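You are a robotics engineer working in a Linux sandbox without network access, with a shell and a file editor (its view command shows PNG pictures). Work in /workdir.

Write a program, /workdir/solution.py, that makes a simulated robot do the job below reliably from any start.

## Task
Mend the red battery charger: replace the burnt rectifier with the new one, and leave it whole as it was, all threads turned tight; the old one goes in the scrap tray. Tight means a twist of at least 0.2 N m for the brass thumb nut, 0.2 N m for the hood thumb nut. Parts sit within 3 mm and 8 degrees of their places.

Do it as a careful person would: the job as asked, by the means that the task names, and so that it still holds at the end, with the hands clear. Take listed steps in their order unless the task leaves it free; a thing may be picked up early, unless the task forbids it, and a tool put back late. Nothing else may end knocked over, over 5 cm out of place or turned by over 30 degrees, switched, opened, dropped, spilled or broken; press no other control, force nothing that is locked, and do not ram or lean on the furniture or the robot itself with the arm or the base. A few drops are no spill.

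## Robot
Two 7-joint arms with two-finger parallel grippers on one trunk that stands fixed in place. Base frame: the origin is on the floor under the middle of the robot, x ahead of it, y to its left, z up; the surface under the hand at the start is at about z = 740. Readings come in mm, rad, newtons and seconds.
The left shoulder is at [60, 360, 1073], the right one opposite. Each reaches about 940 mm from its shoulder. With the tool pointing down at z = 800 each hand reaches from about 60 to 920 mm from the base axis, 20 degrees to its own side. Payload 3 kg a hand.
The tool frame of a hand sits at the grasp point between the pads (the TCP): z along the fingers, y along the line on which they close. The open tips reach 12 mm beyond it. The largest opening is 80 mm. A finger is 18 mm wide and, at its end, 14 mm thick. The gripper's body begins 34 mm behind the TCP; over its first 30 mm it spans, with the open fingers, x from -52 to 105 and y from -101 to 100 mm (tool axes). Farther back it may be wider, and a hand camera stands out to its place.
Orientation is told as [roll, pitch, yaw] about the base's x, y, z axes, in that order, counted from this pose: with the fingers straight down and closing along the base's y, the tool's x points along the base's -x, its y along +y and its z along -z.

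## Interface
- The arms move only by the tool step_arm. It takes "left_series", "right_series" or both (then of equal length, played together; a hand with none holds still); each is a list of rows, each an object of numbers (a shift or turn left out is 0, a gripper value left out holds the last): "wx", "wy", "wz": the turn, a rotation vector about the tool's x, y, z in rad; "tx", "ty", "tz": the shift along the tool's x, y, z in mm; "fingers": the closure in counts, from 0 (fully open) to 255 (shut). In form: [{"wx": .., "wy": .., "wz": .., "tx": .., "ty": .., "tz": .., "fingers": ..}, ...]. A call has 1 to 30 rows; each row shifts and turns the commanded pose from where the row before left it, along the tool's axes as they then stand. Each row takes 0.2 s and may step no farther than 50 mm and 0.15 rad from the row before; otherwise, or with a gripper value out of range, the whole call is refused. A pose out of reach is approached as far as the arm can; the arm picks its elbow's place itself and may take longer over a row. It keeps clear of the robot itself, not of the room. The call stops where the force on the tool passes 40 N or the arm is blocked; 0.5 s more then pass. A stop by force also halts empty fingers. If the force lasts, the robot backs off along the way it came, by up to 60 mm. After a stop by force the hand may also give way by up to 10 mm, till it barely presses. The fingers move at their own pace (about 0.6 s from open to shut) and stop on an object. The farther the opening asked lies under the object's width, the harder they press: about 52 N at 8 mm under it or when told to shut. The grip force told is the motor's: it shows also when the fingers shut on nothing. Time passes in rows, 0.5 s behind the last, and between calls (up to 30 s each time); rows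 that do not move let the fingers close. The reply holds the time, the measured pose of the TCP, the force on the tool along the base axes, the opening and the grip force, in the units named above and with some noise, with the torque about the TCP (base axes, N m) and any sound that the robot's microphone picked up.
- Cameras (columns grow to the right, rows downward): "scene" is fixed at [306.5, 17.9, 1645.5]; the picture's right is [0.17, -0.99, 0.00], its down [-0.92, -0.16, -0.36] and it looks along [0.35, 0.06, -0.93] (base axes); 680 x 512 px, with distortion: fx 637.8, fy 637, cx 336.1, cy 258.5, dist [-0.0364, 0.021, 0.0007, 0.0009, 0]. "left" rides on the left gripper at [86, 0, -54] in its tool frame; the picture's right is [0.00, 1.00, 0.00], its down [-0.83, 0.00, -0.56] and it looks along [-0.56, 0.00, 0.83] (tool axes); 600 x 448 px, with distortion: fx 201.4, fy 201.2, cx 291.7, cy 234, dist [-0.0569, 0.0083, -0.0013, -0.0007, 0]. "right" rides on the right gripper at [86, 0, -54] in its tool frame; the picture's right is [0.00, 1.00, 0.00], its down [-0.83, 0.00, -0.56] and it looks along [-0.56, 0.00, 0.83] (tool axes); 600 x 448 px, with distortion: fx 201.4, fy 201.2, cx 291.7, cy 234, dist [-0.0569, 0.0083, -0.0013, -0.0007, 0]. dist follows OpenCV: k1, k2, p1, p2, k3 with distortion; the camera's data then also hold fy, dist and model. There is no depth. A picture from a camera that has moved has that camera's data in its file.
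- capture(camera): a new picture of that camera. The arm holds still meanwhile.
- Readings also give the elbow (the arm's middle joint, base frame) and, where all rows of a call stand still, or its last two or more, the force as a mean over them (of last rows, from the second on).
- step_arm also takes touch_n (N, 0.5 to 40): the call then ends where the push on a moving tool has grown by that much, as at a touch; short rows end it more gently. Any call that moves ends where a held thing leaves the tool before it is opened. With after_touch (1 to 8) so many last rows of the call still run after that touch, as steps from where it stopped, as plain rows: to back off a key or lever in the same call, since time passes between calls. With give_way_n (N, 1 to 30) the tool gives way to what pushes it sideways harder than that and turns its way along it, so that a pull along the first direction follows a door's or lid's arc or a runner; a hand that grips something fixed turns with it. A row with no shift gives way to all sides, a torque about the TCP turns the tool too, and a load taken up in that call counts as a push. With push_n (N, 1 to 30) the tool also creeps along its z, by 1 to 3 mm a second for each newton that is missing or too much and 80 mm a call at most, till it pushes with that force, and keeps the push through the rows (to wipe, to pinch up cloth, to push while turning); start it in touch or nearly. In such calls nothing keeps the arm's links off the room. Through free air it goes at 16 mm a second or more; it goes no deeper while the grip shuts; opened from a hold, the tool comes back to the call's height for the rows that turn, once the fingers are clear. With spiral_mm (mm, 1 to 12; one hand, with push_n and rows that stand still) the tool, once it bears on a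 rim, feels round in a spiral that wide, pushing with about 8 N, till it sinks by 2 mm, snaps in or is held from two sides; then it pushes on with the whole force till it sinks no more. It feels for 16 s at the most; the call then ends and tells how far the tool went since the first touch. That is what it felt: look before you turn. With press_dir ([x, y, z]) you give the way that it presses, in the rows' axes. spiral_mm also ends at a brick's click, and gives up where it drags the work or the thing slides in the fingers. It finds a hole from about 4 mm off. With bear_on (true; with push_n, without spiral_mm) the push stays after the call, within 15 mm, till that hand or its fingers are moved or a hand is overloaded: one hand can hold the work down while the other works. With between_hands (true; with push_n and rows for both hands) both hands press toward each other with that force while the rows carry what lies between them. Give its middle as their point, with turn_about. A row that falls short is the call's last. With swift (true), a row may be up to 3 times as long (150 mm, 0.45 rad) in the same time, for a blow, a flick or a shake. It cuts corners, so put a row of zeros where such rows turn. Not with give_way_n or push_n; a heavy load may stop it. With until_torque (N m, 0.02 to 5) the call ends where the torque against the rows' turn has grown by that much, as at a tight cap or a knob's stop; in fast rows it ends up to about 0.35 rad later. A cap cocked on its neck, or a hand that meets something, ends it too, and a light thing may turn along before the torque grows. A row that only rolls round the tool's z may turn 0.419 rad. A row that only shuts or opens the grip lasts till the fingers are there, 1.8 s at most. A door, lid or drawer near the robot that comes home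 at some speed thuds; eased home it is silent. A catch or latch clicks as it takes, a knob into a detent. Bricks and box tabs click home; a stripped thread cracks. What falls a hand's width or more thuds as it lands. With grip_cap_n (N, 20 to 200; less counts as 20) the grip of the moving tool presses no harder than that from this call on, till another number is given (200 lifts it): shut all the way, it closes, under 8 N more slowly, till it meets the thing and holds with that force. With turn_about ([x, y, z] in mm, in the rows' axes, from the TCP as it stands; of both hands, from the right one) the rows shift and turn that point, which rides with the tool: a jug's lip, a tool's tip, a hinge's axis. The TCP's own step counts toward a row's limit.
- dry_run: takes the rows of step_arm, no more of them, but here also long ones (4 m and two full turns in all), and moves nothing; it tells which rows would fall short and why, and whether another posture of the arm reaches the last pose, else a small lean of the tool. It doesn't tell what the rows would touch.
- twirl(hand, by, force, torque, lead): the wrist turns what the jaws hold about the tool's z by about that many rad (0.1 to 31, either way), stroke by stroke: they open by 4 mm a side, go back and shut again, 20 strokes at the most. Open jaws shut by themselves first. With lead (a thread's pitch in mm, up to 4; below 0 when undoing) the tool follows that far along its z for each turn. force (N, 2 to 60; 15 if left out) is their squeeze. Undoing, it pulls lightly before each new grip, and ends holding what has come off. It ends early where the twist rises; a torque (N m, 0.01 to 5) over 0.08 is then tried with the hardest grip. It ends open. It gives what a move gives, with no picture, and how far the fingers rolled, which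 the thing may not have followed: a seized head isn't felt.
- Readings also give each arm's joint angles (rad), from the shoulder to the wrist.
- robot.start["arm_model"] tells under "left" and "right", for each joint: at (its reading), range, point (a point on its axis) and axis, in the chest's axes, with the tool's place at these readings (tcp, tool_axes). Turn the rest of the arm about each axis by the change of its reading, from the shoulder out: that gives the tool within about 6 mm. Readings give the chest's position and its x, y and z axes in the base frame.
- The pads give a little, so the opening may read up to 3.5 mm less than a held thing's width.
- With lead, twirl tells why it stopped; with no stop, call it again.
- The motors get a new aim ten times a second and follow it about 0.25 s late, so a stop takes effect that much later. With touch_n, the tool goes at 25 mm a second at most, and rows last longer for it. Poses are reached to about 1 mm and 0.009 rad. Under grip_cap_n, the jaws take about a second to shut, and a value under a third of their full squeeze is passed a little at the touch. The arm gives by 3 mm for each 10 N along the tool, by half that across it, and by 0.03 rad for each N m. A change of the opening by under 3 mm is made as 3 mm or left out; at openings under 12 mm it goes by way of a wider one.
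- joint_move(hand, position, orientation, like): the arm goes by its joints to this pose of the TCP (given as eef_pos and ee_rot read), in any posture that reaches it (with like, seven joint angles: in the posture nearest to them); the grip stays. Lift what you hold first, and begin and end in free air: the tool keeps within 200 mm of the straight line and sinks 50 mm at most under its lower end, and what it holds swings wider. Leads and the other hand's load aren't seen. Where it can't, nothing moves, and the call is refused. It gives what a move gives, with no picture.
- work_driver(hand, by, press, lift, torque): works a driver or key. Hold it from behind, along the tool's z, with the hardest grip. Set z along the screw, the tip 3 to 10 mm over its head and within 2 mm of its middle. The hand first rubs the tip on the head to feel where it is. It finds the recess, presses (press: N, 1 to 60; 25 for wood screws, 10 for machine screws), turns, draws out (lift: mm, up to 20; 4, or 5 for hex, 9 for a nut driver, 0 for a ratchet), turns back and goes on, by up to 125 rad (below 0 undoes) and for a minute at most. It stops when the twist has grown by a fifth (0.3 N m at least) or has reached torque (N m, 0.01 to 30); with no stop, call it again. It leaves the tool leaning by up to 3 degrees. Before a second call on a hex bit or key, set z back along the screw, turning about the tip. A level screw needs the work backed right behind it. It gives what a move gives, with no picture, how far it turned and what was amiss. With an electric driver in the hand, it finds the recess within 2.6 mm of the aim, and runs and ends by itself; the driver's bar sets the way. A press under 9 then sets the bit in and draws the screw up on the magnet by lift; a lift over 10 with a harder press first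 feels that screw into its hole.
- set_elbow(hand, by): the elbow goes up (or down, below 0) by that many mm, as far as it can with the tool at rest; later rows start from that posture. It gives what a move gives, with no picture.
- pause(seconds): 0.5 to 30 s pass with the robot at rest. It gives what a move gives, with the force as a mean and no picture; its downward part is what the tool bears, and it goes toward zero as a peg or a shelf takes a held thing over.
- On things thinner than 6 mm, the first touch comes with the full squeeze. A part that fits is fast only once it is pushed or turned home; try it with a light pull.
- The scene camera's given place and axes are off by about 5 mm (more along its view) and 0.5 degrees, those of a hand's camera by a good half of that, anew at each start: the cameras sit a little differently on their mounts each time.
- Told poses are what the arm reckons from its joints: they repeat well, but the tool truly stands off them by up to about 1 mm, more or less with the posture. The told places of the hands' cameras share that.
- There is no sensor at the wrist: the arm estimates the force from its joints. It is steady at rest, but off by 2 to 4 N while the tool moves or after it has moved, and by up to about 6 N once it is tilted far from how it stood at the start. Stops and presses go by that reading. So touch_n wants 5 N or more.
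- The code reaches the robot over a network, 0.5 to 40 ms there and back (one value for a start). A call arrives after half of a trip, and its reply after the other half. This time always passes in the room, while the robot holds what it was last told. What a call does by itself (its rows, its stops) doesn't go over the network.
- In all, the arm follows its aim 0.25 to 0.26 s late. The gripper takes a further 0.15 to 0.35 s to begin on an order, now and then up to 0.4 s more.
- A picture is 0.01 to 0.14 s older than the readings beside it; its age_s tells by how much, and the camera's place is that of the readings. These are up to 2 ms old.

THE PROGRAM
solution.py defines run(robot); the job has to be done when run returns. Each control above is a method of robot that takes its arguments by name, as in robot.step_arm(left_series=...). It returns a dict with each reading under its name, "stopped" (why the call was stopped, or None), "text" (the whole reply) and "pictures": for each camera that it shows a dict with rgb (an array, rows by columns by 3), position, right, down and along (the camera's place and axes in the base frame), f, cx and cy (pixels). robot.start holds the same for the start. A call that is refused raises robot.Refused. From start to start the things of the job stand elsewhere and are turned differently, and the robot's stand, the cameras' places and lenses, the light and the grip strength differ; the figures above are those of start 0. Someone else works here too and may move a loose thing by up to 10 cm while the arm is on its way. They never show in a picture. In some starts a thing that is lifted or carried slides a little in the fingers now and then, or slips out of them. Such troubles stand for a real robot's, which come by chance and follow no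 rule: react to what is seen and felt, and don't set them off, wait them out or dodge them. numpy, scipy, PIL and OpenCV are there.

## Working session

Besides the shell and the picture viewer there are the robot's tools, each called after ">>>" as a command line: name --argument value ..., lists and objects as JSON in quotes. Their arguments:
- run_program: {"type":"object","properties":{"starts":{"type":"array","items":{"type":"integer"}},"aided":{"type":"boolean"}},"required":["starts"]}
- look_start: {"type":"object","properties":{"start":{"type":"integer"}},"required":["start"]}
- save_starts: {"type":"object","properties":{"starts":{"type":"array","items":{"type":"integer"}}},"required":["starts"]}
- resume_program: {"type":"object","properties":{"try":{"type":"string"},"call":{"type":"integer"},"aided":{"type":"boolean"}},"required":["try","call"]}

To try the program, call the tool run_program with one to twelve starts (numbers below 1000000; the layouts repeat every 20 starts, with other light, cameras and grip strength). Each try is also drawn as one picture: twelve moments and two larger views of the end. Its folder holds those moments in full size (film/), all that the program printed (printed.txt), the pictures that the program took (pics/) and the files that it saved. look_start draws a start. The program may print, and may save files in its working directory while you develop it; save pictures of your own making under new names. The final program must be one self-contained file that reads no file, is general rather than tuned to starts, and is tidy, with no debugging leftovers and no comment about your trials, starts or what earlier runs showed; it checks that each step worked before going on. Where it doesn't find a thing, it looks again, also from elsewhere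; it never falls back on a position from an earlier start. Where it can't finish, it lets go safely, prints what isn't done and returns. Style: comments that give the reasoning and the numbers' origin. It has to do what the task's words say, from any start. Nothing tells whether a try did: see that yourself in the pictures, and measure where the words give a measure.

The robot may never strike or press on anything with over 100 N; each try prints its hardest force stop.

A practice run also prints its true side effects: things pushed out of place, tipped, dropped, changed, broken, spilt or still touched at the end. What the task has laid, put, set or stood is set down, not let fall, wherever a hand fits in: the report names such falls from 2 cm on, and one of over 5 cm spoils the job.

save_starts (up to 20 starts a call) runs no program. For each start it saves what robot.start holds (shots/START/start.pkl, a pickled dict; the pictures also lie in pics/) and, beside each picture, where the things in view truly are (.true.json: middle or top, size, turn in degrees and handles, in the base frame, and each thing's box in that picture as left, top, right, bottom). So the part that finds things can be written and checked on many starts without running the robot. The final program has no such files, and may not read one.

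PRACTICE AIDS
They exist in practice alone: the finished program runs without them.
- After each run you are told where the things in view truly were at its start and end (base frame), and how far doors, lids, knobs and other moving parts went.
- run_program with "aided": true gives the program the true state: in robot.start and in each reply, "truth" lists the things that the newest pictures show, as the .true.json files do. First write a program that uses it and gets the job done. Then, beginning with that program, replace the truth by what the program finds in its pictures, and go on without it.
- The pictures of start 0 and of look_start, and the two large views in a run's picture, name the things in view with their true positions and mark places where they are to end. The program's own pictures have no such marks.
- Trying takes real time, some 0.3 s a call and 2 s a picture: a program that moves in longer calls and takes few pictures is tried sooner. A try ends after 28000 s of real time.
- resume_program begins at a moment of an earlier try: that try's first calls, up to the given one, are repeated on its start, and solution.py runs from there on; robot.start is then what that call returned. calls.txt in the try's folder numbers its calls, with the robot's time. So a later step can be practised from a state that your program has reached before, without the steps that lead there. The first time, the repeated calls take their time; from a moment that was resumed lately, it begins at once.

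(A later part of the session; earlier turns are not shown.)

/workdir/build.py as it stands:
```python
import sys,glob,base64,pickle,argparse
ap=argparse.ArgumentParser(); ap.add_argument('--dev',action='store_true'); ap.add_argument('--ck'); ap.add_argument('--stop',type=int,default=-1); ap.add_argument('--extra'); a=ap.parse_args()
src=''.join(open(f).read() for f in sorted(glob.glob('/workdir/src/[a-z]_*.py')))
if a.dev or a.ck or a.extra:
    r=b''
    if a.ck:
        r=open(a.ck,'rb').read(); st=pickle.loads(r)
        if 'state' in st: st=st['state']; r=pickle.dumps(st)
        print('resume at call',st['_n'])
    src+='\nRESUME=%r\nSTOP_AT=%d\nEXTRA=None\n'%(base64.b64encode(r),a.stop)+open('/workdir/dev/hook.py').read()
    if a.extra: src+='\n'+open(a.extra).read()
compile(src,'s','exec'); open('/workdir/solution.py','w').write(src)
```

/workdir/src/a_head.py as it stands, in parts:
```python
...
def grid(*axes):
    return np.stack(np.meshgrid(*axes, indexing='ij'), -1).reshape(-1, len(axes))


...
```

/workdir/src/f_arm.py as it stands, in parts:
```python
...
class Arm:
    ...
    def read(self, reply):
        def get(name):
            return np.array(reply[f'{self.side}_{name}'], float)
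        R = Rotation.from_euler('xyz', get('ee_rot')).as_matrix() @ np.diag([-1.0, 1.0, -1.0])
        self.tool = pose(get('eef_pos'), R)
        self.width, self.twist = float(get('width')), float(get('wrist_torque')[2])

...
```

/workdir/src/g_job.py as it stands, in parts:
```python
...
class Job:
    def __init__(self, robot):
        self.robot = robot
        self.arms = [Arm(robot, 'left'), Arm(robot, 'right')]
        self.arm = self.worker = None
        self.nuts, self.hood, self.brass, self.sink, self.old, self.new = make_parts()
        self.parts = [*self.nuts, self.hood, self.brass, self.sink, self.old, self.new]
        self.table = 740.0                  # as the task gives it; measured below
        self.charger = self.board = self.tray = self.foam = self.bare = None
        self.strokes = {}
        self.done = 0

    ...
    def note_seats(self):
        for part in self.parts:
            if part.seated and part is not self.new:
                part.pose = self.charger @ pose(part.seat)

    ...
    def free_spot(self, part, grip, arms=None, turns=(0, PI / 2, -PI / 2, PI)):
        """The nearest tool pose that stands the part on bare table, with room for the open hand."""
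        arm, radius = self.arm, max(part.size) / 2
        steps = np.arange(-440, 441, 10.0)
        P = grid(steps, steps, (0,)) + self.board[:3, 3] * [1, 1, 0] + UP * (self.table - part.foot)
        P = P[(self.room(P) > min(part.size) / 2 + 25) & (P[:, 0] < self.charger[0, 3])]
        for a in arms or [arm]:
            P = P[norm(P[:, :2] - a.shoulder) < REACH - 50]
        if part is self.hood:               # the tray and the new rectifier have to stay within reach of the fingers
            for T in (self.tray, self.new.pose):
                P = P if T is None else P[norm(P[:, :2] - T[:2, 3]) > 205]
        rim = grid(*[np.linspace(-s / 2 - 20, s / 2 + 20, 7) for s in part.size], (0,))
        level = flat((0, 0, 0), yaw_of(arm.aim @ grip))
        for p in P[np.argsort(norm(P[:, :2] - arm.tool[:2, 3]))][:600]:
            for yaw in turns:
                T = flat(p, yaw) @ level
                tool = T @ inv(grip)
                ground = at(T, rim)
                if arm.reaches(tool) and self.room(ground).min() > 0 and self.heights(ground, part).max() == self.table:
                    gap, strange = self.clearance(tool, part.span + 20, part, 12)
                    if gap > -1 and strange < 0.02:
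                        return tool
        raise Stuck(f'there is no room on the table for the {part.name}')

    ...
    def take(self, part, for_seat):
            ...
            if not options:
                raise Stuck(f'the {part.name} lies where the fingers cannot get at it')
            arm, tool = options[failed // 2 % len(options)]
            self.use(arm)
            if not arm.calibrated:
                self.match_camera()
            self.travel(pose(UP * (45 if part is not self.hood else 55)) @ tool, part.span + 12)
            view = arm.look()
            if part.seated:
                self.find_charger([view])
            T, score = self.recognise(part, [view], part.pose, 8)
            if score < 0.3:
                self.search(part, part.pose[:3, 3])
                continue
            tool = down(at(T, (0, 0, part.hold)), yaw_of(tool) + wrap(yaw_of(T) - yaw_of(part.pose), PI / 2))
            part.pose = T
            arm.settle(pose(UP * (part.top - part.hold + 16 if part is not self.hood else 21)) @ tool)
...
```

View /workdir/runs/018_start27/film.png

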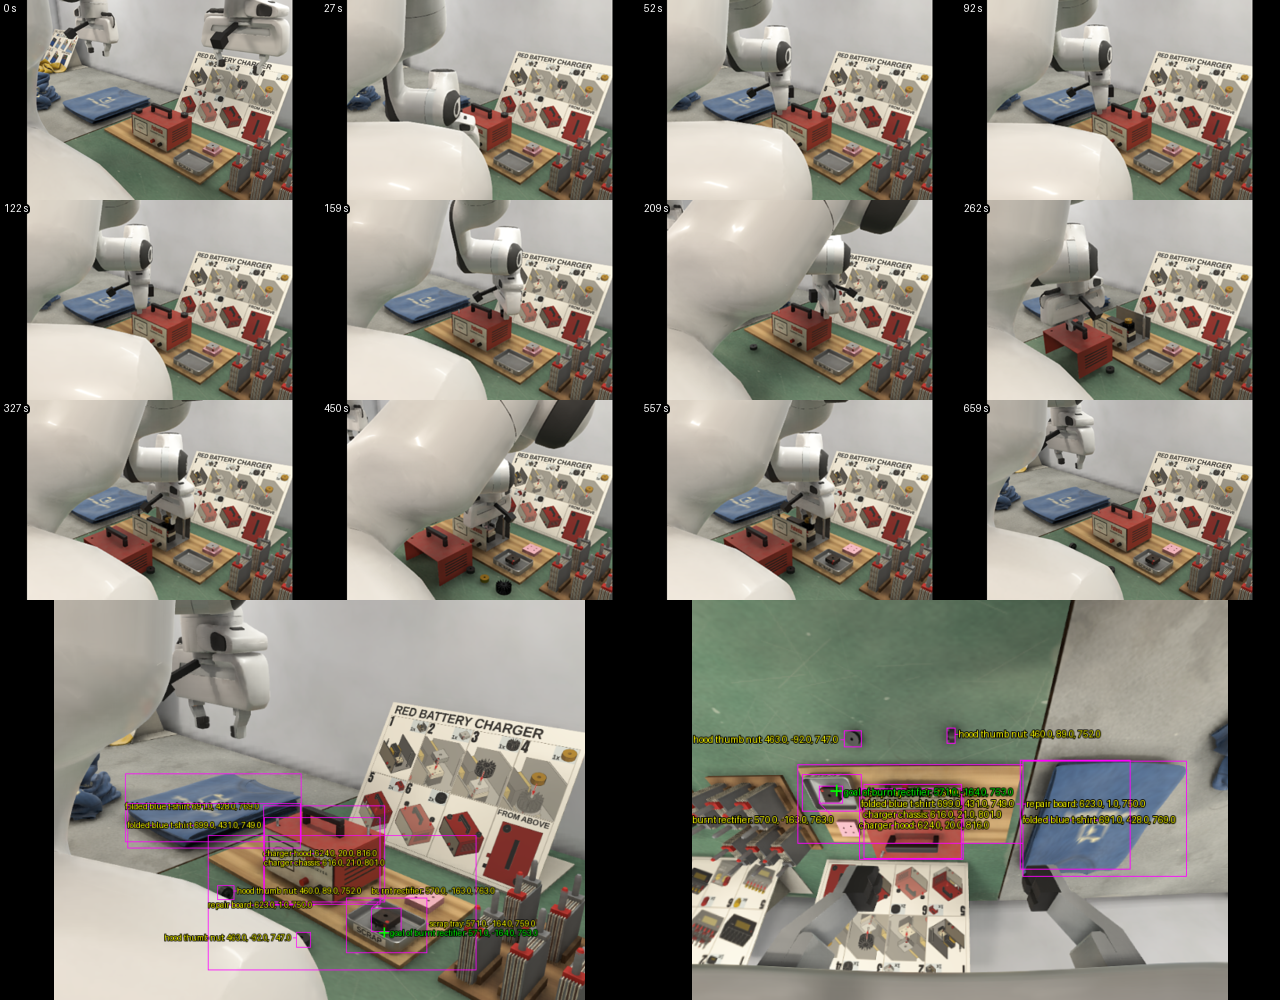

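```bash
cd /workdir; awk '/=== STEP 11/,/=== STEP 16/' runs/018_start27/log.txt | grep -v LOOK | cut -c1-200
```

```text
[ 220  428.7] === STEP 11
[ 220  428.7] > bring new rectifier mount
[ 220  428.7] > take new rectifier True
[ 221  429.8]    . r 3  [570.6, -164.1, 889.7] [-0.002, -0.004, 1.569] F [0.8, 1.6, -3.2] Tz 0.01 w 43.5 j7 -0.867  
[ 222  430.9]    . r 3  [673.0, -163.6, 889.9] [0.007, 0.004, 1.573] F [-1.2, 0.5, -0.3] Tz 0.0 w 43.5 j7 -0.922  
[ 223  432.9]    . r 7  [673.6, -164.0, 821.6] [0.002, 0.003, 1.571] F [0.7, 1.2, 0.3] Tz 0.1 w 43.5 j7 -0.864  
[ 224  432.9] < find_charger = True [626.8  22.6 740.6] y-1.5 t0.0
[ 224  432.9] < recognise new rectifier = ([ 672.6 -163.9  767.6] y0.3 t0.0, 0.79) 
[ 225  434.5]    . r 5  [673.2, -164.5, 789.5] [0.002, 0.003, 1.571] F [0.3, 1.3, 0.4] Tz 0.21 w 43.5 j7 -0.846  
[ 226  435.2]    . r 1  [673.2, -164.6, 789.7] [0.002, 0.003, 1.571] F [0.4, 1.3, 0.2] Tz 0.21 w 43.5 j7 -0.846  
[ 227  435.9]    . r 1  [672.4, -163.8, 789.9] [0.002, 0.003, 1.579] F [-0.3, 0.9, -0.1] Tz 0.2 w 43.5 j7 -0.852  
[ 228  437.2]    . r 4 {'touch_n': 6} [672.3, -164.4, 776.5] [0.002, 0.003, 1.579] F [-0.3, 0.1, 0.0] Tz 0.12 w 43.5 j7 -0.846  
[ 229  438.6]    . r 2  [672.3, -164.4, 776.6] [0.002, 0.003, 1.579] F [-0.5, 0.1, 0.0] Tz 0.11 w 31.3 j7 -0.846  
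[ 229  438.6] > mount new rectifier
[ 230  439.9]    . r 4  [672.6, -164.1, 794.7] [0.002, 0.003, 1.579] F [-0.4, 0.4, -3.5] Tz 0.0 w 31.3 j7 -0.857  
[ 231  441.2]    . r 4  [672.7, -163.8, 889.1] [0.0, 0.002, 1.579] F [-1.6, 0.5, -2.3] Tz 0.1 w 31.3 j7 -0.915  
[ 232  442.5]    . r 4  [628.1, -14.4, 888.9] [0.002, 0.003, 1.545] F [0.4, -0.5, -0.6] Tz -0.01 w 31.3 j7 -0.653  
[ 233  443.4]    . r 2  [627.4, -13.6, 871.2] [0.002, 0.001, 1.546] F [-2.8, -0.3, 0.8] Tz 0.05 w 31.3 j7 -0.644  
[ 234  443.4] < find_charger = True [622.2  21.7 740.6] y-0.4 t0.0
[ 234  443.4] < check_grip new rectifier = 0.04 [-0.8  0.2  9.3] y90.4 t2.2 world [627.2 -12.8 861.9] y-1.8 t2.1
[ 235  444.7]    . r 3  [623.5, -15.4, 854.1] [0.002, 0.003, 1.562] F [-0.9, 0.3, 0.1] Tz 0.09 w 31.3 j7 -0.634  
[ 236  445.4]    . r 1  [623.4, -15.0, 854.1] [0.002, 0.003, 1.571] F [-0.1, 1.0, 0.2] Tz 0.13 w 31.3 j7 -0.644  
[ 237  446.1]    . r 1  [621.7, -15.0, 855.1] [0.002, 0.003, 1.571] F [0.0, 1.6, -0.8] Tz 0.02 w 31.3 j7 -0.642  
[ 238  446.8]    . r 1  [622.4, -14.6, 854.9] [-0.003, -0.003, 1.571] F [-0.1, 1.6, -0.5] Tz 0.06 w 31.3 j7 -0.641  
[ 239  450.4]    . r 14 {'touch_n': 6} [621.9, -14.0, 804.6] [-0.003, -0.002, 1.571] F [-0.6, -1.5, -0.7] Tz 0.25 w 31.3 j7 -0.614 STOP stopped in row 14 (right hand): the force on the tool changed by
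[ 240  451.3]    . r 1  [621.9, -14.0, 804.6] [-0.003, -0.003, 1.572] F [-0.3, -1.2, -0.9] Tz 0.26 w 43.5 j7 -0.614  
[ 241  452.6]    . r 4  [621.7, -15.3, 849.4] [-0.003, -0.002, 1.571] F [0.7, -0.8, -1.2] Tz 0.05 w 43.5 j7 -0.642  
[ 242  452.6] < recognise new rectifier = ([621.7 -14.1 795.6] y-0.1 t0.0, 0.69) 
[ 242  452.6] < mount new rectifier = True 
[ 242  452.6] PRINT done: plug in the new rectifier
[ 242  452.6] === STEP 12
[ 242  452.6] > bring heat sink mount
[ 242  452.6] > take heat sink True
[ 243  453.7]    . r 2  [622.0, -14.4, 890.4] [-0.003, -0.003, 1.572] F [0.0, -0.1, -1.4] Tz 0.0 w 43.5 j7 -0.672  
[ 244  455.5]    . r 6  [472.6, -209.9, 890.2] [-0.004, -0.003, 1.564] F [-0.2, -2.1, -0.3] Tz 0.13 w 54.4 j7 -1.173  
[ 245  457.8]    . r 9  [473.0, -209.0, 806.2] [0.0, 0.0, 1.566] F [0.0, 0.2, 1.1] Tz 0.08 w 54.4 j7 -0.73  
[ 246  457.8] < recognise heat sink = ([ 472.8 -209.1  750.1] y-0.3 t0.0, 0.56) 
[ 247  459.1]    . r 4  [472.5, -209.4, 775.2] [0.0, 0.0, 1.566] F [0.7, -0.3, -1.1] Tz 0.09 w 54.4 j7 -0.614  
[ 248  459.9]    . r 1  [472.6, -209.7, 775.3] [0.0, 0.0, 1.566] F [1.0, -0.3, -1.2] Tz 0.09 w 54.4 j7 -0.616  
[ 249  460.6]    . r 1  [473.4, -209.2, 776.5] [0.0, 0.0, 1.566] F [0.5, 0.2, -0.9] Tz 0.03 w 54.4 j7 -0.618  
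[ 250  461.3]    . r 1  [472.8, -208.4, 775.2] [0.0, 0.0, 1.566] F [0.7, 0.0, -0.6] Tz 0.06 w 54.4 j7 -0.613  
[ 251  462.0]    . r 1  [472.9, -209.5, 775.4] [0.0, 0.0, 1.566] F [0.2, 0.9, -0.6] Tz 0.1 w 54.4 j7 -0.616  
[ 252  463.3]    . r 4 {'touch_n': 6} [472.6, -209.4, 762.2] [0.0, 0.0, 1.566] F [-2.0, 1.2, 0.6] Tz 0.24 w 54.4 j7 -0.576  
[ 253  465.1]    . r 2  [472.6, -209.4, 762.2] [0.0, 0.0, 1.566] F [-2.1, 1.1, 0.7] Tz 0.24 w 40.8 j7 -0.576  
[ 253  465.1] > mount heat sink
[ 254  466.4]    . r 4  [472.4, -209.6, 780.1] [0.0, 0.0, 1.566] F [-0.6, 0.0, 0.0] Tz 0.0 w 40.8 j7 -0.632  
[ 255  468.0]    . r 5  [472.9, -210.0, 890.0] [0.002, 0.0, 1.566] F [0.9, -0.6, -1.0] Tz 0.08 w 40.8 j7 -1.166  
[ 256  469.7]    . r 6  [621.4, -14.8, 890.3] [-0.002, 0.002, 1.567] F [-1.6, -0.9, -0.7] Tz 0.1 w 40.8 j7 -0.644  
[ 257  471.3]    . r 2  [621.9, -14.6, 880.5] [0.0, 0.0, 1.567] F [-1.5, -0.6, -0.9] Tz 0.04 w 40.8 j7 -0.641  
[ 258  471.3] < find_charger = True [622.1  21.7 740.6] y-0.4 t0.0
[ 258  471.3] < check_grip heat sink = 0.02 [-0.2  0.2 12.5] y90.0 t1.4 world [621.7 -14.4 868. ] y-0.2 t1.4
[ 259  473.4]    . r 3  [622.1, -14.8, 861.2] [0.0, 0.0, 1.566] F [0.4, -0.3, -1.1] Tz 0.18 w 40.8 j7 -0.63  
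[ 260  474.1]    . r 1  [622.1, -14.9, 861.5] [0.0, 0.0, 1.557] F [0.8, -0.2, -1.4] Tz 0.13 w 40.8 j7 -0.623  
[ 261  474.8]    . r 1  [622.8, -13.9, 861.3] [0.0, 0.0, 1.567] F [1.2, -0.3, -1.8] Tz 0.15 w 40.8 j7 -0.632  
[ 262  475.5]    . r 1  [622.1, -14.9, 862.4] [0.0, 0.0, 1.566] F [1.8, 0.2, -2.4] Tz 0.03 w 40.8 j7 -0.632  
[ 263  476.2]    . r 1  [621.4, -13.9, 860.9] [0.0, 0.0, 1.557] F [1.4, 0.3, -1.7] Tz 0.09 w 40.8 j7 -0.621  
[ 264  479.2]    . r 11 {'touch_n': 6} [622.2, -13.8, 823.3] [0.0, 0.0, 1.559] F [-0.9, 0.3, 2.4] Tz 0.1 w 40.8 j7 -0.602 STOP stopped in row 11 (right hand): the force on the tool changed by as much 
[ 265  480.1]    . r 1  [622.2, -13.8, 823.3] [0.0, 0.0, 1.559] F [-0.5, 0.5, 2.4] Tz 0.1 w 53.0 j7 -0.602  
[ 266  481.4]    . r 4  [621.7, -13.8, 867.9] [0.0, 0.0, 1.559] F [0.0, -0.5, -0.5] Tz 0.02 w 53.0 j7 -0.632  
[ 267  481.4] < recognise heat sink = ([621.6 -13.6 811.1] y-0.7 t0.0, 0.53) 
[ 267  481.4] < mount heat sink = True 
[ 267  481.4] PRINT done: put back the heat sink
[ 267  481.4] === STEP 13
[ 267  481.4] > bring brass nut mount
[ 267  481.4] > take brass nut True
[ 268  482.2]    . r 1  [622.1, -14.4, 890.4] [0.0, 0.0, 1.557] F [-1.1, -0.3, -1.9] Tz 0.1 w 53.0 j7 -0.648  
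[ 269  483.9]    . r 5  [463.5, -150.2, 890.2] [0.0, 0.003, 1.991] F [-0.7, 1.1, -0.9] Tz 0.04 w 37.1 j7 -1.248  
[ 270  486.5]    . r 10  [463.1, -149.8, 799.5] [0.002, 0.003, 1.991] F [0.0, -0.4, 1.0] Tz 0.28 w 37.1 j7 -0.932  
[ 271  486.5] < recognise brass nut = ([ 463.2 -148.9  747.6] y84.2 t0.0, 0.79) 
[ 272  487.8]    . r 4  [462.8, -149.5, 770.6] [0.0, 0.003, 1.991] F [-0.8, -0.2, 2.1] Tz 0.07 w 37.1 j7 -0.852  
[ 273  488.6]    . r 1  [463.4, -149.0, 770.3] [0.0, 0.003, 1.991] F [-1.3, 0.1, 1.0] Tz 0.05 w 37.1 j7 -0.85  
[ 274  489.9]    . r 4 {'touch_n': 6} [463.3, -149.5, 754.9] [0.0, 0.003, 1.991] F [-0.8, 0.0, 0.8] Tz 0.11 w 37.1 j7 -0.812  
[ 275  491.0]    . r 2  [463.3, -149.4, 755.0] [0.004, -0.005, 1.991] F [-0.4, -0.2, 0.9] Tz 0.02 w 24.8 j7 -0.824  
[ 275  491.0] > mount brass nut
[ 276  492.3]    . r 4  [463.3, -149.1, 773.2] [0.004, -0.005, 1.991] F [-0.3, -1.2, -2.4] Tz -0.09 w 24.8 j7 -0.871  
[ 277  493.8]    . r 5  [463.5, -149.6, 890.2] [0.002, -0.003, 1.993] F [-0.6, 0.1, -2.1] Tz -0.06 w 24.8 j7 -1.255  
[ 278  495.9]    . r 8  [622.4, -15.0, 889.0] [-0.002, -0.003, 3.037] F [-1.3, -0.4, -2.5] Tz 0.1 w 24.8 j7 -2.033  
[ 279  496.9]    . r 2  [621.6, -14.5, 871.0] [-0.002, -0.001, 3.035] F [-0.3, 0.9, -1.0] Tz 0.24 w 24.8 j7 -2.019  
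[ 280  496.9] < find_charger = True [622.6  20.9 740.6] y-0.2 t0.0
[ 280  496.9] < check_grip brass nut = 0.01 [-0.4  0.2  7.4] y29.9 t0.7 world [621.2 -14.7 863.6] y144.0 t0.7
[ 281  498.1]    . r 3  [622.3, -14.7, 853.8] [-0.004, -0.001, 3.035] F [-0.9, 1.1, -0.4] Tz 0.22 w 24.8 j7 -2.012  
[ 282  498.9]    . r 1  [622.8, -15.8, 853.8] [0.002, 0.005, 3.035] F [-1.2, 0.0, 0.1] Tz 0.16 w 24.8 j7 -2.007  
[ 283  499.6]    . r 1  [623.2, -14.2, 853.8] [-0.003, -0.002, 3.035] F [-1.1, 0.4, 0.0] Tz 0.12 w 24.8 j7 -2.012  
[ 284  500.3]    . r 1  [622.2, -14.9, 853.2] [-0.003, -0.002, 3.035] F [-0.7, 0.7, -0.2] Tz 0.11 w 24.8 j7 -2.012  
[ 285  501.0]    . r 1  [623.3, -14.5, 854.5] [0.01, -0.001, 3.034] F [-0.4, 0.5, 0.9] Tz 0.1 w 24.8 j7 -2.011  
[ 286  502.7]    . r 5 {'touch_n': 6} [623.0, -14.8, 839.5] [0.009, 0.0, 3.035] F [-0.8, 0.3, 0.9] Tz 0.14 w 24.8 j7 -2.004 STOP stopped in row 5 (right hand): the force on the tool changed by as much
[ 287  503.6]    . r 1  [622.9, -14.7, 839.4] [0.009, 0.0, 3.035] F [-1.1, 0.7, 0.8] Tz 0.14 w 35.7 j7 -2.004  
[ 288  505.0]    . r 4  [622.7, -14.9, 884.1] [0.009, 0.0, 3.034] F [1.3, -1.9, -1.2] Tz 0.04 w 35.7 j7 -2.03  
[ 289  505.0] < recognise brass nut = ([622.8 -15.  832.6] y144.0 t0.0, 0.75) 
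[ 289  505.0] < mount brass nut = True 
[ 289  505.0] PRINT done: put on the brass nut
[ 289  505.0] === STEP 14
[ 289  505.0] > tighten brass nut
[ 290  505.7]    . r 1  [622.7, -14.9, 884.2] [-0.003, -0.002, 3.035] F [0.8, -1.4, -0.8] Tz 0.08 w 35.7 j7 -2.033  
[ 291  506.4]    . r 1  [622.8, -14.9, 881.9] [-0.003, -0.002, 3.035] F [0.9, -1.6, 0.2] Tz 0.14 w 35.7 j7 -2.033  
[ 292  506.4] < find_charger = True [622.5  20.8 740.6] y-0.3 t0.0
[ 292  506.4] < recognise brass nut = ([622.6 -14.9 832.6] y-0.3 t0.0, 0.76) 
[ 293  507.9]    . r 4  [622.6, -14.8, 854.0] [-0.002, -0.002, 3.035] F [-2.7, -1.9, 0.2] Tz 0.15 w 35.7 j7 -2.018  
[ 294  508.6]    . r 1  [622.6, -14.8, 855.2] [-0.003, -0.002, 3.035] F [-2.0, -1.4, -0.2] Tz 0.12 w 35.7 j7 -2.019  
[ 295  509.9]    . r 4 {'touch_n': 6} [622.6, -14.8, 839.9] [-0.003, -0.002, 3.035] F [-0.6, 0.0, 0.1] Tz 0.23 w 35.7 j7 -2.011  
[ 295  509.9] < centre_on brass nut = [622.6 -14.9 835.1] y173.8 t0.0 
[ 296  510.8]    . r 1  [622.6, -14.8, 839.9] [-0.003, -0.002, 3.024] F [-0.5, 0.3, 0.8] Tz 0.21 w 24.8 j7 -2.002  
[ 297  511.5]    . r 1  [622.6, -14.8, 839.9] [-0.003, -0.002, 3.024] F [-0.7, 0.0, 3.3] Tz 0.21 w 24.8 j7 -2.004  
[ 298  513.6]    . r 8 {'until_torque': 0.22} [621.4, -14.3, 839.6] [-0.002, 0.0, -0.115] F [-6.9, -3.3, 2.0] Tz 0.08 w 24.8 j7 0.869  
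[ 299  514.3]    . r 1  [621.4, -14.4, 839.6] [0.0, 0.0, -0.115] F [-5.0, -0.5, -1.8] Tz 0.08 w 24.8 j7 0.867  
[ 300  515.3]    . r 2  [621.5, -14.4, 839.6] [0.002, 0.002, -0.115] F [-3.8, 0.0, -7.1] Tz 0.07 w 24.8 j7 0.866  
[ 300  515.3] < comes_along = False 
[ 301  519.9]    . r 13  [622.5, -14.7, 840.6] [0.0, 0.005, 3.033] F [-0.6, 0.1, 1.4] Tz 0.2 w 24.8 j7 -2.004  
[ 302  522.0]    . r 8 {'until_torque': 0.22} [621.8, -14.6, 840.4] [0.0, 0.002, -0.112] F [-3.2, 2.1, 1.8] Tz 0.17 w 24.8 j7 0.848  
[ 303  526.2]    . r 13  [622.5, -14.8, 839.3] [-0.002, -0.002, 3.027] F [0.0, 1.9, -0.7] Tz 0.05 w 24.8 j7 -2.011  
[ 304  528.2]    . r 8 {'until_torque': 0.22} [622.0, -15.3, 839.1] [-0.002, -0.005, 1.358] F [0.5, 0.3, 2.0] Tz 0.17 w 24.8 j7 -0.48 STOP stopped in row 6 (right hand): the torque grew by the amount 
[ 305  529.1]    . r 2  [622.0, -15.2, 839.1] [-0.002, -0.005, 1.316] F [-0.1, -1.9, 1.7] Tz 0.13 w 24.8 j7 -0.442  
[ 306  530.0]    . r 2  [621.9, -15.2, 839.1] [-0.002, -0.005, 1.278] F [-0.4, -1.2, 0.6] Tz 0.05 w 24.8 j7 -0.407  
[ 307  530.9]    . r 2  [621.9, -15.2, 839.1] [-0.002, -0.005, 1.236] F [0.3, -0.9, 0.8] Tz 0.07 w 24.8 j7 -0.37  
[ 307  530.9] < snug = False 
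[ 308  534.5]    . r 10  [622.0, -15.1, 840.0] [-0.002, 0.0, 3.039] F [-0.4, 1.3, 0.0] Tz 0.06 w 23.5 j7 -2.021  
[ 309  537.4]    . r 8 {'until_torque': 0.22} [622.3, -15.1, 839.8] [0.002, -0.004, -0.11] F [-1.9, 0.2, 1.1] Tz 0.16 w 23.5 j7 0.834  
[ 310  541.6]    . r 13  [622.0, -15.1, 840.1] [-0.002, 0.005, 3.033] F [1.3, 2.0, 0.3] Tz 0.18 w 23.5 j7 -2.021  
[ 311  544.0]    . r 8 {'until_torque': 0.22} [622.3, -15.1, 839.9] [0.002, -0.005, -0.11] F [-1.7, 1.1, -1.2] Tz 0.13 w 23.5 j7 0.843  
[ 312  548.1]    . r 13  [621.9, -15.1, 839.6] [-0.002, 0.003, 3.032] F [0.9, 0.1, -2.3] Tz 0.1 w 23.5 j7 -2.016  
[ 313  550.2]    . r 8 {'until_torque': 0.22} [622.4, -15.1, 839.5] [0.005, -0.005, -0.11] F [1.5, 1.8, -0.1] Tz 0.04 w 23.5 j7 0.833  
[ 314  554.4]    . r 13  [621.8, -14.9, 839.1] [-0.001, 0.005, 3.035] F [-1.3, -0.6, 0.6] Tz 0.35 w 23.5 j7 -2.025  
[ 315  556.5]    . r 8 {'until_torque': 0.22} [622.5, -15.0, 839.2] [0.003, -0.005, -0.108] F [-1.3, 0.0, 0.0] Tz 0.17 w 23.5 j7 0.836  
[ 316  560.8]    . r 13  [622.6, -15.2, 839.1] [-0.004, 0.002, 3.031] F [0.1, -0.5, 0.0] Tz 0.06 w 23.5 j7 -2.019  
[ 317  563.7]    . r 8 {'until_torque': 0.22} [621.7, -14.9, 838.8] [0.002, -0.004, -0.108] F [-0.4, 0.2, 0.0] Tz 0.06 w 23.5 j7 0.827  
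[ 318  567.8]    . r 13  [622.5, -15.1, 838.0] [-0.004, 0.005, 3.037] F [-0.3, 1.3, 1.8] Tz 0.22 w 23.5 j7 -2.028  
[ 319  570.2]    . r 8 {'until_torque': 0.22} [622.0, -15.0, 837.8] [0.003, -0.003, -0.108] F [-1.7, 0.5, -0.9] Tz 0.15 w 23.5 j7 0.82  
[ 320  574.6]    . r 13  [622.0, -15.1, 838.0] [-0.004, 0.003, 3.033] F [-0.5, -0.8, 0.0] Tz 0.2 w 23.5 j7 -2.028  
[ 321  576.7]    . r 8 {'until_torque': 0.22} [622.5, -15.1, 837.8] [0.002, -0.005, -0.109] F [-0.2, -0.6, 0.6] Tz 0.13 w 23.5 j7 0.815  
[ 322  581.0]    . r 13  [621.9, -15.2, 837.4] [-0.002, 0.002, 3.035] F [-1.0, 0.3, -0.5] Tz 0.1 w 23.5 j7 -2.035  
[ 323  583.4]    . r 8 {'until_torque': 0.22} [621.8, -15.1, 837.2] [0.005, -0.005, -0.108] F [-1.0, 1.1, 0.0] Tz 0.2 w 23.5 j7 0.81  
[ 324  587.4]    . r 13  [622.0, -15.2, 837.5] [-0.005, 0.003, 3.033] F [-1.2, -2.1, 1.0] Tz 0.19 w 23.5 j7 -2.035  
[ 325  591.1]    . r 16 {'until_torque': 0.22} [621.7, -15.1, 837.3] [0.004, -0.005, -0.11] F [-0.1, -0.7, 1.2] Tz 0.18 w 23.5 j7 0.824  
[ 326  595.4]    . r 13  [621.6, -15.0, 836.5] [0.0, 0.004, 3.03] F [-1.4, -0.7, 0.5] Tz 0.15 w 23.5 j7 -2.033  
[ 327  597.7]    . r 16 {'until_torque': 0.22} [622.1, -14.8, 836.5] [0.0, -0.004, 1.533] F [0.2, 1.1, -0.4] Tz 0.03 w 23.5 j7 -0.668 STOP stopped in row 9 (right hand): the torque grew by the amount 
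[ 328  598.6]    . r 2  [622.0, -14.8, 836.5] [0.0, -0.003, 1.503] F [0.8, 2.3, -0.3] Tz 0.41 w 23.5 j7 -0.641  
[ 329  599.5]    . r 2  [622.1, -14.8, 836.5] [0.0, -0.004, 1.462] F [-0.5, 0.0, -0.2] Tz 0.49 w 23.5 j7 -0.606  
[ 330  600.5]    . r 2  [622.1, -14.8, 836.5] [0.0, -0.004, 1.424] F [-0.2, 1.4, -0.5] Tz 0.4 w 23.5 j7 -0.571  
[ 331  601.4]    . r 2  [622.1, -14.8, 836.5] [0.0, -0.004, 1.38] F [0.6, 1.0, 0.1] Tz 0.46 w 23.5 j7 -0.531  
[ 332  602.3]    . r 2  [622.1, -14.8, 836.5] [0.0, -0.004, 1.344] F [0.7, 0.5, 0.0] Tz 0.52 w 23.5 j7 -0.499  
[ 333  603.2]    . r 2  [622.1, -14.8, 836.5] [0.0, -0.004, 1.304] F [1.2, 0.4, 0.1] Tz 0.46 w 23.5 j7 -0.461  
[ 334  604.1]    . r 2  [622.1, -14.8, 836.5] [0.0, -0.003, 1.267] F [0.9, 0.7, 0.1] Tz 0.55 w 23.5 j7 -0.429  
[ 335  605.0]    . r 2  [622.1, -14.8, 836.5] [0.0, -0.003, 1.231] F [-0.8, -0.2, 1.8] Tz 0.64 w 23.5 j7 -0.396  
[ 335  605.0] < snug = True 
[ 336  606.1]    . r 1  [622.1, -14.7, 836.5] [0.0, -0.003, 1.213] F [-0.1, 1.8, 0.6] Tz 0.09 w 36.4 j7 -0.38  
[ 337  607.5]    . r 4  [622.2, -15.2, 881.5] [0.0, -0.003, 1.211] F [-0.7, 0.2, -0.4] Tz 0.05 w 36.4 j7 -0.407  
[ 337  607.5] PRINT done: tighten the brass nut
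[ 337  607.5] === STEP 15
[ 337  607.5] > bring hood mount
[ 337  607.5] > take hood True
[ 338  608.3]    . r 1  [621.6, -15.2, 904.6] [0.0, -0.003, 1.213] F [-1.2, -0.5, -0.5] Tz 0.06 w 36.4 j7 -0.422  
[ 339  610.0]    . r 5  [422.4, 11.5, 904.2] [-0.005, 0.003, 1.56] F [0.2, 1.0, 0.1] Tz 0.12 w 26.2 j7 -0.557  
[ 340  610.0] < recognise hood = ([423.4  11.4 820.6] y-0.1 t0.0, 0.77) 
[ 341  611.7]    . r 5  [423.1, 12.1, 869.9] [-0.002, 0.005, 1.567] F [-1.6, 0.8, 0.2] Tz 0.24 w 26.2 j7 -0.475  
[ 342  612.4]    . r 1  [423.9, 11.2, 870.4] [0.003, -0.002, 1.567] F [-1.7, 1.5, -0.4] Tz 0.14 w 26.2 j7 -0.489  
[ 343  613.1]    . r 1  [423.7, 11.5, 870.4] [0.003, -0.002, 1.569] F [-1.7, 1.3, -0.2] Tz 0.15 w 26.2 j7 -0.489  
[ 344  613.9]    . r 1  [423.6, 11.6, 870.4] [-0.002, 0.005, 1.567] F [-2.1, 1.5, -0.1] Tz 0.11 w 26.2 j7 -0.478  
[ 345  615.6]    . r 6 {'touch_n': 6} [422.8, 11.5, 849.9] [-0.004, 0.003, 1.569] F [0.2, 0.2, -1.3] Tz 0.19 w 26.2 j7 -0.435  
[ 346  616.9]    . r 2  [422.7, 11.5, 849.8] [-0.002, 0.003, 1.569] F [-0.3, 0.0, -0.7] Tz 0.29 w 13.9 j7 -0.435  
[ 346  616.9] > mount hood
[ 347  618.2]    . r 4  [422.6, 11.7, 867.5] [-0.002, 0.005, 1.567] F [-1.3, 0.8, -6.4] Tz -0.09 w 13.9 j7 -0.471  
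[ 348  619.7]    . r 5  [422.9, 11.3, 974.7] [-0.002, 0.003, 1.567] F [-0.6, -0.4, -4.9] Tz 0.04 w 13.9 j7 -0.716  
[ 349  621.4]    . r 5  [622.7, 20.4, 974.5] [-0.003, 0.005, 1.569] F [-0.1, 0.1, -5.5] Tz 0.12 w 13.9 j7 -0.737  
[ 350  621.4] < check_grip hood = 0.00 [ 0.4  0.4 29.4] y89.9 t0.3 world [622.4  19.9 945.1] y-0.0 t0.1
[ 351  622.4]    . r 1  [623.3, 21.9, 967.4] [-0.003, 0.004, 1.569] F [-0.7, 0.9, -3.7] Tz 0.18 w 13.9 j7 -0.723  
[ 352  623.1]    . r 1  [622.4, 21.1, 967.7] [-0.002, 0.004, 1.56] F [0.1, 0.8, -4.5] Tz 0.05 w 13.9 j7 -0.716  
[ 353  623.8]    . r 1  [622.4, 21.2, 967.6] [-0.002, 0.004, 1.56] F [0.2, 0.9, -4.5] Tz 0.05 w 13.9 j7 -0.716  
[ 354  624.5]    . r 1  [623.3, 21.3, 968.2] [-0.002, 0.003, 1.569] F [-0.1, 1.1, -4.5] Tz -0.03 w 13.9 j7 -0.724  
[ 355  625.2]    . r 1  [623.5, 21.2, 968.4] [-0.002, 0.003, 1.569] F [-0.1, 1.0, -4.5] Tz -0.02 w 13.9 j7 -0.724  
[ 356  631.3]    . r 26 {'touch_n': 6} [623.5, 20.5, 868.6] [-0.002, 0.003, 1.569] F [-1.6, 0.6, -2.8] Tz 0.26 w 13.9 j7 -0.677 STOP stopped in row 26 (right hand): the force on the tool changed by as
[ 357  632.2]    . r 1  [623.6, 20.5, 868.8] [-0.002, 0.003, 1.569] F [-1.2, 0.5, -0.1] Tz 0.24 w 24.8 j7 -0.677  
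[ 358  633.5]    . r 4  [622.9, 20.3, 913.2] [-0.002, 0.003, 1.569] F [0.1, 0.5, -1.0] Tz -0.07 w 24.8 j7 -0.702  
[ 359  633.5] < recognise hood = ([623.5  20.3 839.6] y-0.1 t0.0, 0.71) 
[ 359  633.5] < mount hood = True 
[ 359  633.5] PRINT done: put back the hood
[ 359  633.5] === STEP 16
```

```bash
cd /workdir; python - <<'E'
import re
p='src/g_job.py'; s=open(p).read()
s=s.replace("rim = grid(*[np.linspace(-s / 2 - 20, s / 2 + 20, 7) for s in part.size], (0,))","rim = grid(*[np.linspace(-s / 2 - 20, s / 2 + 20, s // 10 + 5) for s in part.size], (0,))")
s=s.replace("""        self.table = 740.0 ""","""        self.new.seated = False
        self.table = 740.0 """)
s=s.replace("if part.seated and part is not self.new:","if part.seated:")
open(p,'w').write(s)
E
python build.py --dev
```

```text
(no output)
```

>>> run_program --starts '[20,21,23,25]' --aided true

```text
start 20: the program ran to its end; ended at 1039 s after 598 calls; force stops 0; side effects: none; picture: runs/019_start20/film.png
truly, at the start (base frame, mm): new rectifier middle [723.0, -65.0, 762.0], turned -90.0 degrees; charger hood middle [673.0, 120.0, 816.0], turned -90.0 degrees; hood thumb nut middle [631.0, 190.0, 846.0], turned -90.0 degrees; hood thumb nut middle [715.0, 50.0, 846.0], turned -90.0 degrees; scrap top [621.0, -65.0, 753.0], turned -90.0 degrees; lead plate pack middle [638.0, -208.0, 803.0], turned -90.0 degrees; scrap tray middle [621.0, -65.0, 759.0], turned -90.0 degrees; lead plate pack middle [638.0, -270.0, 803.0], turned -90.0 degrees; lead plate pack middle [638.0, -332.0, 803.0], turned -90.0 degrees; lead plate pack middle [758.0, -208.0, 803.0], turned -90.0 degrees; plate stand middle [698.0, -270.0, 751.0], turned -90.0 degrees; lead plate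 pack middle [758.0, -270.0, 803.0], turned -90.0 degrees; charger chassis middle [667.0, 120.0, 801.0], turned -90.0 degrees; repair board middle [673.0, 100.0, 750.0], turned -90.0 degrees; lead plate pack middle [758.0, -332.0, 803.0], turned -90.0 degrees
truly, at the end (base frame, mm): charger hood middle [672.0, 121.0, 816.0], turned -91.0 degrees; hood thumb nut middle [631.0, 191.0, 846.0], turned -135.0 degrees; hood thumb nut middle [713.0, 50.0, 846.0], turned -40.0 degrees; burnt rectifier middle [620.0, -65.0, 763.0], turned -91.0 degrees; scrap top [620.0, -64.0, 753.0], turned -90.0 degrees; six-cell battery case middle [658.0, -535.0, 786.0], turned -90.0 degrees; lead plate pack middle [638.0, -332.0, 803.0], turned -90.0 degrees; lead link middle [618.0, -711.0, 751.0], turned 0.0 degrees; lead plate pack middle [638.0, -270.0, 803.0], turned -90.0 degrees; folded blue t-shirt middle [741.0, 528.0, 769.0], turned -89.0 degrees
the heat sink slipped out of the fingers
steps done 20 real 1355 s

start 21: the program ran to its end; ended at 979 s after 558 calls; force stops 0; side effects: none; picture: runs/019_start21/film.png
truly, at the start (base frame, mm): new rectifier middle [673.0, -65.0, 762.0], turned -90.0 degrees; charger hood middle [623.0, 120.0, 816.0], turned -90.0 degrees; hood thumb nut middle [581.0, 190.0, 846.0], turned -90.0 degrees; hood thumb nut middle [665.0, 50.0, 846.0], turned -90.0 degrees; scrap top [571.0, -65.0, 753.0], turned -90.0 degrees; lead plate pack middle [588.0, -208.0, 803.0], turned -90.0 degrees; lead plate pack middle [588.0, -270.0, 803.0], turned -90.0 degrees; lead plate pack middle [588.0, -332.0, 803.0], turned -90.0 degrees; lead plate pack middle [708.0, -208.0, 803.0], turned -90.0 degrees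; lead plate pack middle [708.0, -270.0, 803.0], turned -90.0 degrees; lead plate pack middle [708.0, -332.0, 803.0], turned -90.0 degrees; plate stand middle [648.0, -270.0, 751.0], turned -90.0 degrees; scrap tray middle [571.0, -65.0, 759.0], turned -90.0 degrees; charger chassis middle [617.0, 120.0, 801.0], turned -90.0 degrees; repair board middle [623.0, 100.0, 750.0], turned -90.0 degrees; six-cell battery case middle [608.0, -535.0, 786.0], turned -90.0 degrees
truly, at the end (base frame, mm): new rectifier middle [621.0, 87.0, 790.0], turned -91.0 degrees; charger hood middle [622.0, 122.0, 816.0], turned -90.0 degrees; hood thumb nut middle [580.0, 192.0, 846.0], turned -138.0 degrees; hood thumb nut middle [663.0, 51.0, 846.0], turned -44.0 degrees; burnt rectifier middle [575.0, -64.0, 763.0], turned -89.0 degrees; scrap top [573.0, -63.0, 753.0], turned -90.0 degrees; six-cell battery case middle [608.0, -535.0, 786.0], turned -90.0 degrees; lead plate pack middle [588.0, -332.0, 803.0], turned -90.0 degrees; folded blue t-shirt middle [691.0, 528.0, 769.0], turned -89.0 degrees; lead link middle [568.0, -711.0, 751.0], turned 0.0 degrees; lead plate pack middle [588.0, -270.0, 803.0], turned -90.0 degrees; folded blue t-shirt middle [698.0, 531.0, 749.0], turned -91.0 degrees; lead link middle [568.0, -754.0, 751.0], turned 0.0 degrees; lead plate pack middle [708.0, -332.0, 803.0], turned -90.0 degrees
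steps done 20 real 1341 s

start 23: the program ran to its end; ended at 1071 s after 644 calls; force stops 0; side effects: none; picture: runs/019_start23/film.png
truly, at the start (base frame, mm): new rectifier middle [673.0, -115.0, 762.0], turned -90.0 degrees; charger hood middle [623.0, 70.0, 816.0], turned -90.0 degrees; hood thumb nut middle [581.0, 140.0, 846.0], turned -90.0 degrees; hood thumb nut middle [665.0, 0.0, 846.0], turned -90.0 degrees; scrap top [571.0, -115.0, 753.0], turned -90.0 degrees; lead plate pack middle [588.0, -258.0, 803.0], turned -90.0 degrees; charger chassis middle [617.0, 70.0, 801.0], turned -90.0 degrees; lead plate pack middle [588.0, -320.0, 803.0], turned -90.0 degrees; scrap tray middle [571.0, -115.0, 759.0], turned -90.0 degrees; lead plate pack middle [708.0, -258.0, 803.0], turned -90.0 degrees; lead plate pack middle [588.0, -382.0, 803.0], turned -90.0 degrees; repair board middle [623.0, 50.0, 750.0], turned -90.0 degrees; lead plate pack middle [708.0, -320.0, 803.0], turned -90.0 degrees; plate stand middle [648.0, -320.0, 751.0], turned -90.0 degrees; lead plate pack middle [708.0, -382.0, 803.0], turned -90.0 degrees; folded blue t-shirt middle [692.0, 478.0, 769.0], turned -89.0 degrees
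truly, at the end (base frame, mm): charger hood middle [623.0, 70.0, 816.0], turned -90.0 degrees; hood thumb nut middle [581.0, 140.0, 846.0], turned 41.0 degrees; hood thumb nut middle [664.0, -1.0, 846.0], turned 39.0 degrees; burnt rectifier middle [570.0, -116.0, 763.0], turned -60.0 degrees; scrap top [571.0, -115.0, 753.0], turned -90.0 degrees; lead plate pack middle [588.0, -382.0, 803.0], turned -90.0 degrees; six-cell battery case middle [608.0, -585.0, 786.0], turned -90.0 degrees; lead plate pack middle [588.0, -320.0, 803.0], turned -90.0 degrees; folded blue t-shirt middle [692.0, 478.0, 769.0], turned -89.0 degrees; lead plate pack middle [588.0, -258.0, 803.0], turned -90.0 degrees; folded blue t-shirt middle [699.0, 481.0, 749.0], turned -91.0 degrees; lead plate pack middle [708.0, -382.0, 803.0], turned -90.0 degrees; lead link middle [568.0, -761.0, 751.0], turned 0.0 degrees; plate stand middle [648.0, -320.0, 751.0], turned -90.0 degrees
steps done 20 real 1503 s

start 25: the program ran to its end; ended at 437 s after 223 calls; force stops 0; side effects: none; picture: runs/019_start25/film.png
truly, at the start (base frame, mm): new rectifier middle [773.0, -15.0, 762.0], turned -90.0 degrees; charger hood middle [723.0, 170.0, 816.0], turned -90.0 degrees; hood thumb nut middle [681.0, 240.0, 846.0], turned -90.0 degrees; hood thumb nut middle [765.0, 100.0, 846.0], turned -90.0 degrees; scrap top [671.0, -15.0, 753.0], turned -90.0 degrees; lead plate pack middle [688.0, -220.0, 803.0], turned -90.0 degrees; lead plate pack middle [688.0, -282.0, 803.0], turned -90.0 degrees; lead plate pack middle [688.0, -158.0, 803.0], turned -90.0 degrees; lead plate pack middle [808.0, -220.0, 803.0], turned -90.0 degrees; lead plate pack middle [808.0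, -282.0, 803.0], turned -90.0 degrees; lead plate pack middle [808.0, -158.0, 803.0], turned -90.0 degrees; plate stand middle [748.0, -220.0, 751.0], turned -90.0 degrees; scrap tray middle [671.0, -15.0, 759.0], turned -90.0 degrees; six-cell battery case middle [708.0, -485.0, 786.0], turned -90.0 degrees; charger chassis middle [717.0, 170.0, 801.0], turned -90.0 degrees; repair board middle [723.0, 150.0, 750.0], turned -90.0 degrees
truly, at the end (base frame, mm): new rectifier middle [774.0, -15.0, 762.0], turned -90.0 degrees; heat sink middle [574.0, 309.0, 749.0], turned 90.0 degrees; charger hood middle [464.0, 170.0, 797.0], turned -89.0 degrees; brass thumb nut middle [572.0, -30.0, 747.0], turned 90.0 degrees; hood thumb nut middle [563.0, 241.0, 747.0], turned 86.0 degrees; hood thumb nut middle [563.0, 61.0, 747.0], turned 177.0 degrees; burnt rectifier middle [672.0, -15.0, 763.0], turned -60.0 degrees; scrap top [672.0, -15.0, 753.0], turned -90.0 degrees; scrap tray middle [672.0, -15.0, 759.0], turned -90.0 degrees; lead plate pack middle [688.0, -158.0, 803.0], turned -90.0 degrees; repair board middle [724.0, 150.0, 750.0], turned -90.0 degrees; lead plate pack middle [808.0, -158.0, 803.0], turned -90.0 degrees; charger chassis middle [718.0, 169.0, 801.0], turned -90.0 degrees; lead plate pack middle [688.0, -220.0, 803.0], turned -90.0 degrees; plate stand middle [748.0, -220.0, 751.0], turned -90.0 degrees; lead plate pack middle [808.0, -220.0, 803.0], turned -90.0 degrees
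stopped: the new rectifier lies where the fingers cannot get at it
not done: plug in the new rectifier; put back the heat sink; put on the brass nut; tighten the brass nut; put back the hood; put on a hood nut; tighten that nut; put on a hood nut; tighten that nut
steps done 11 real 606 s
```

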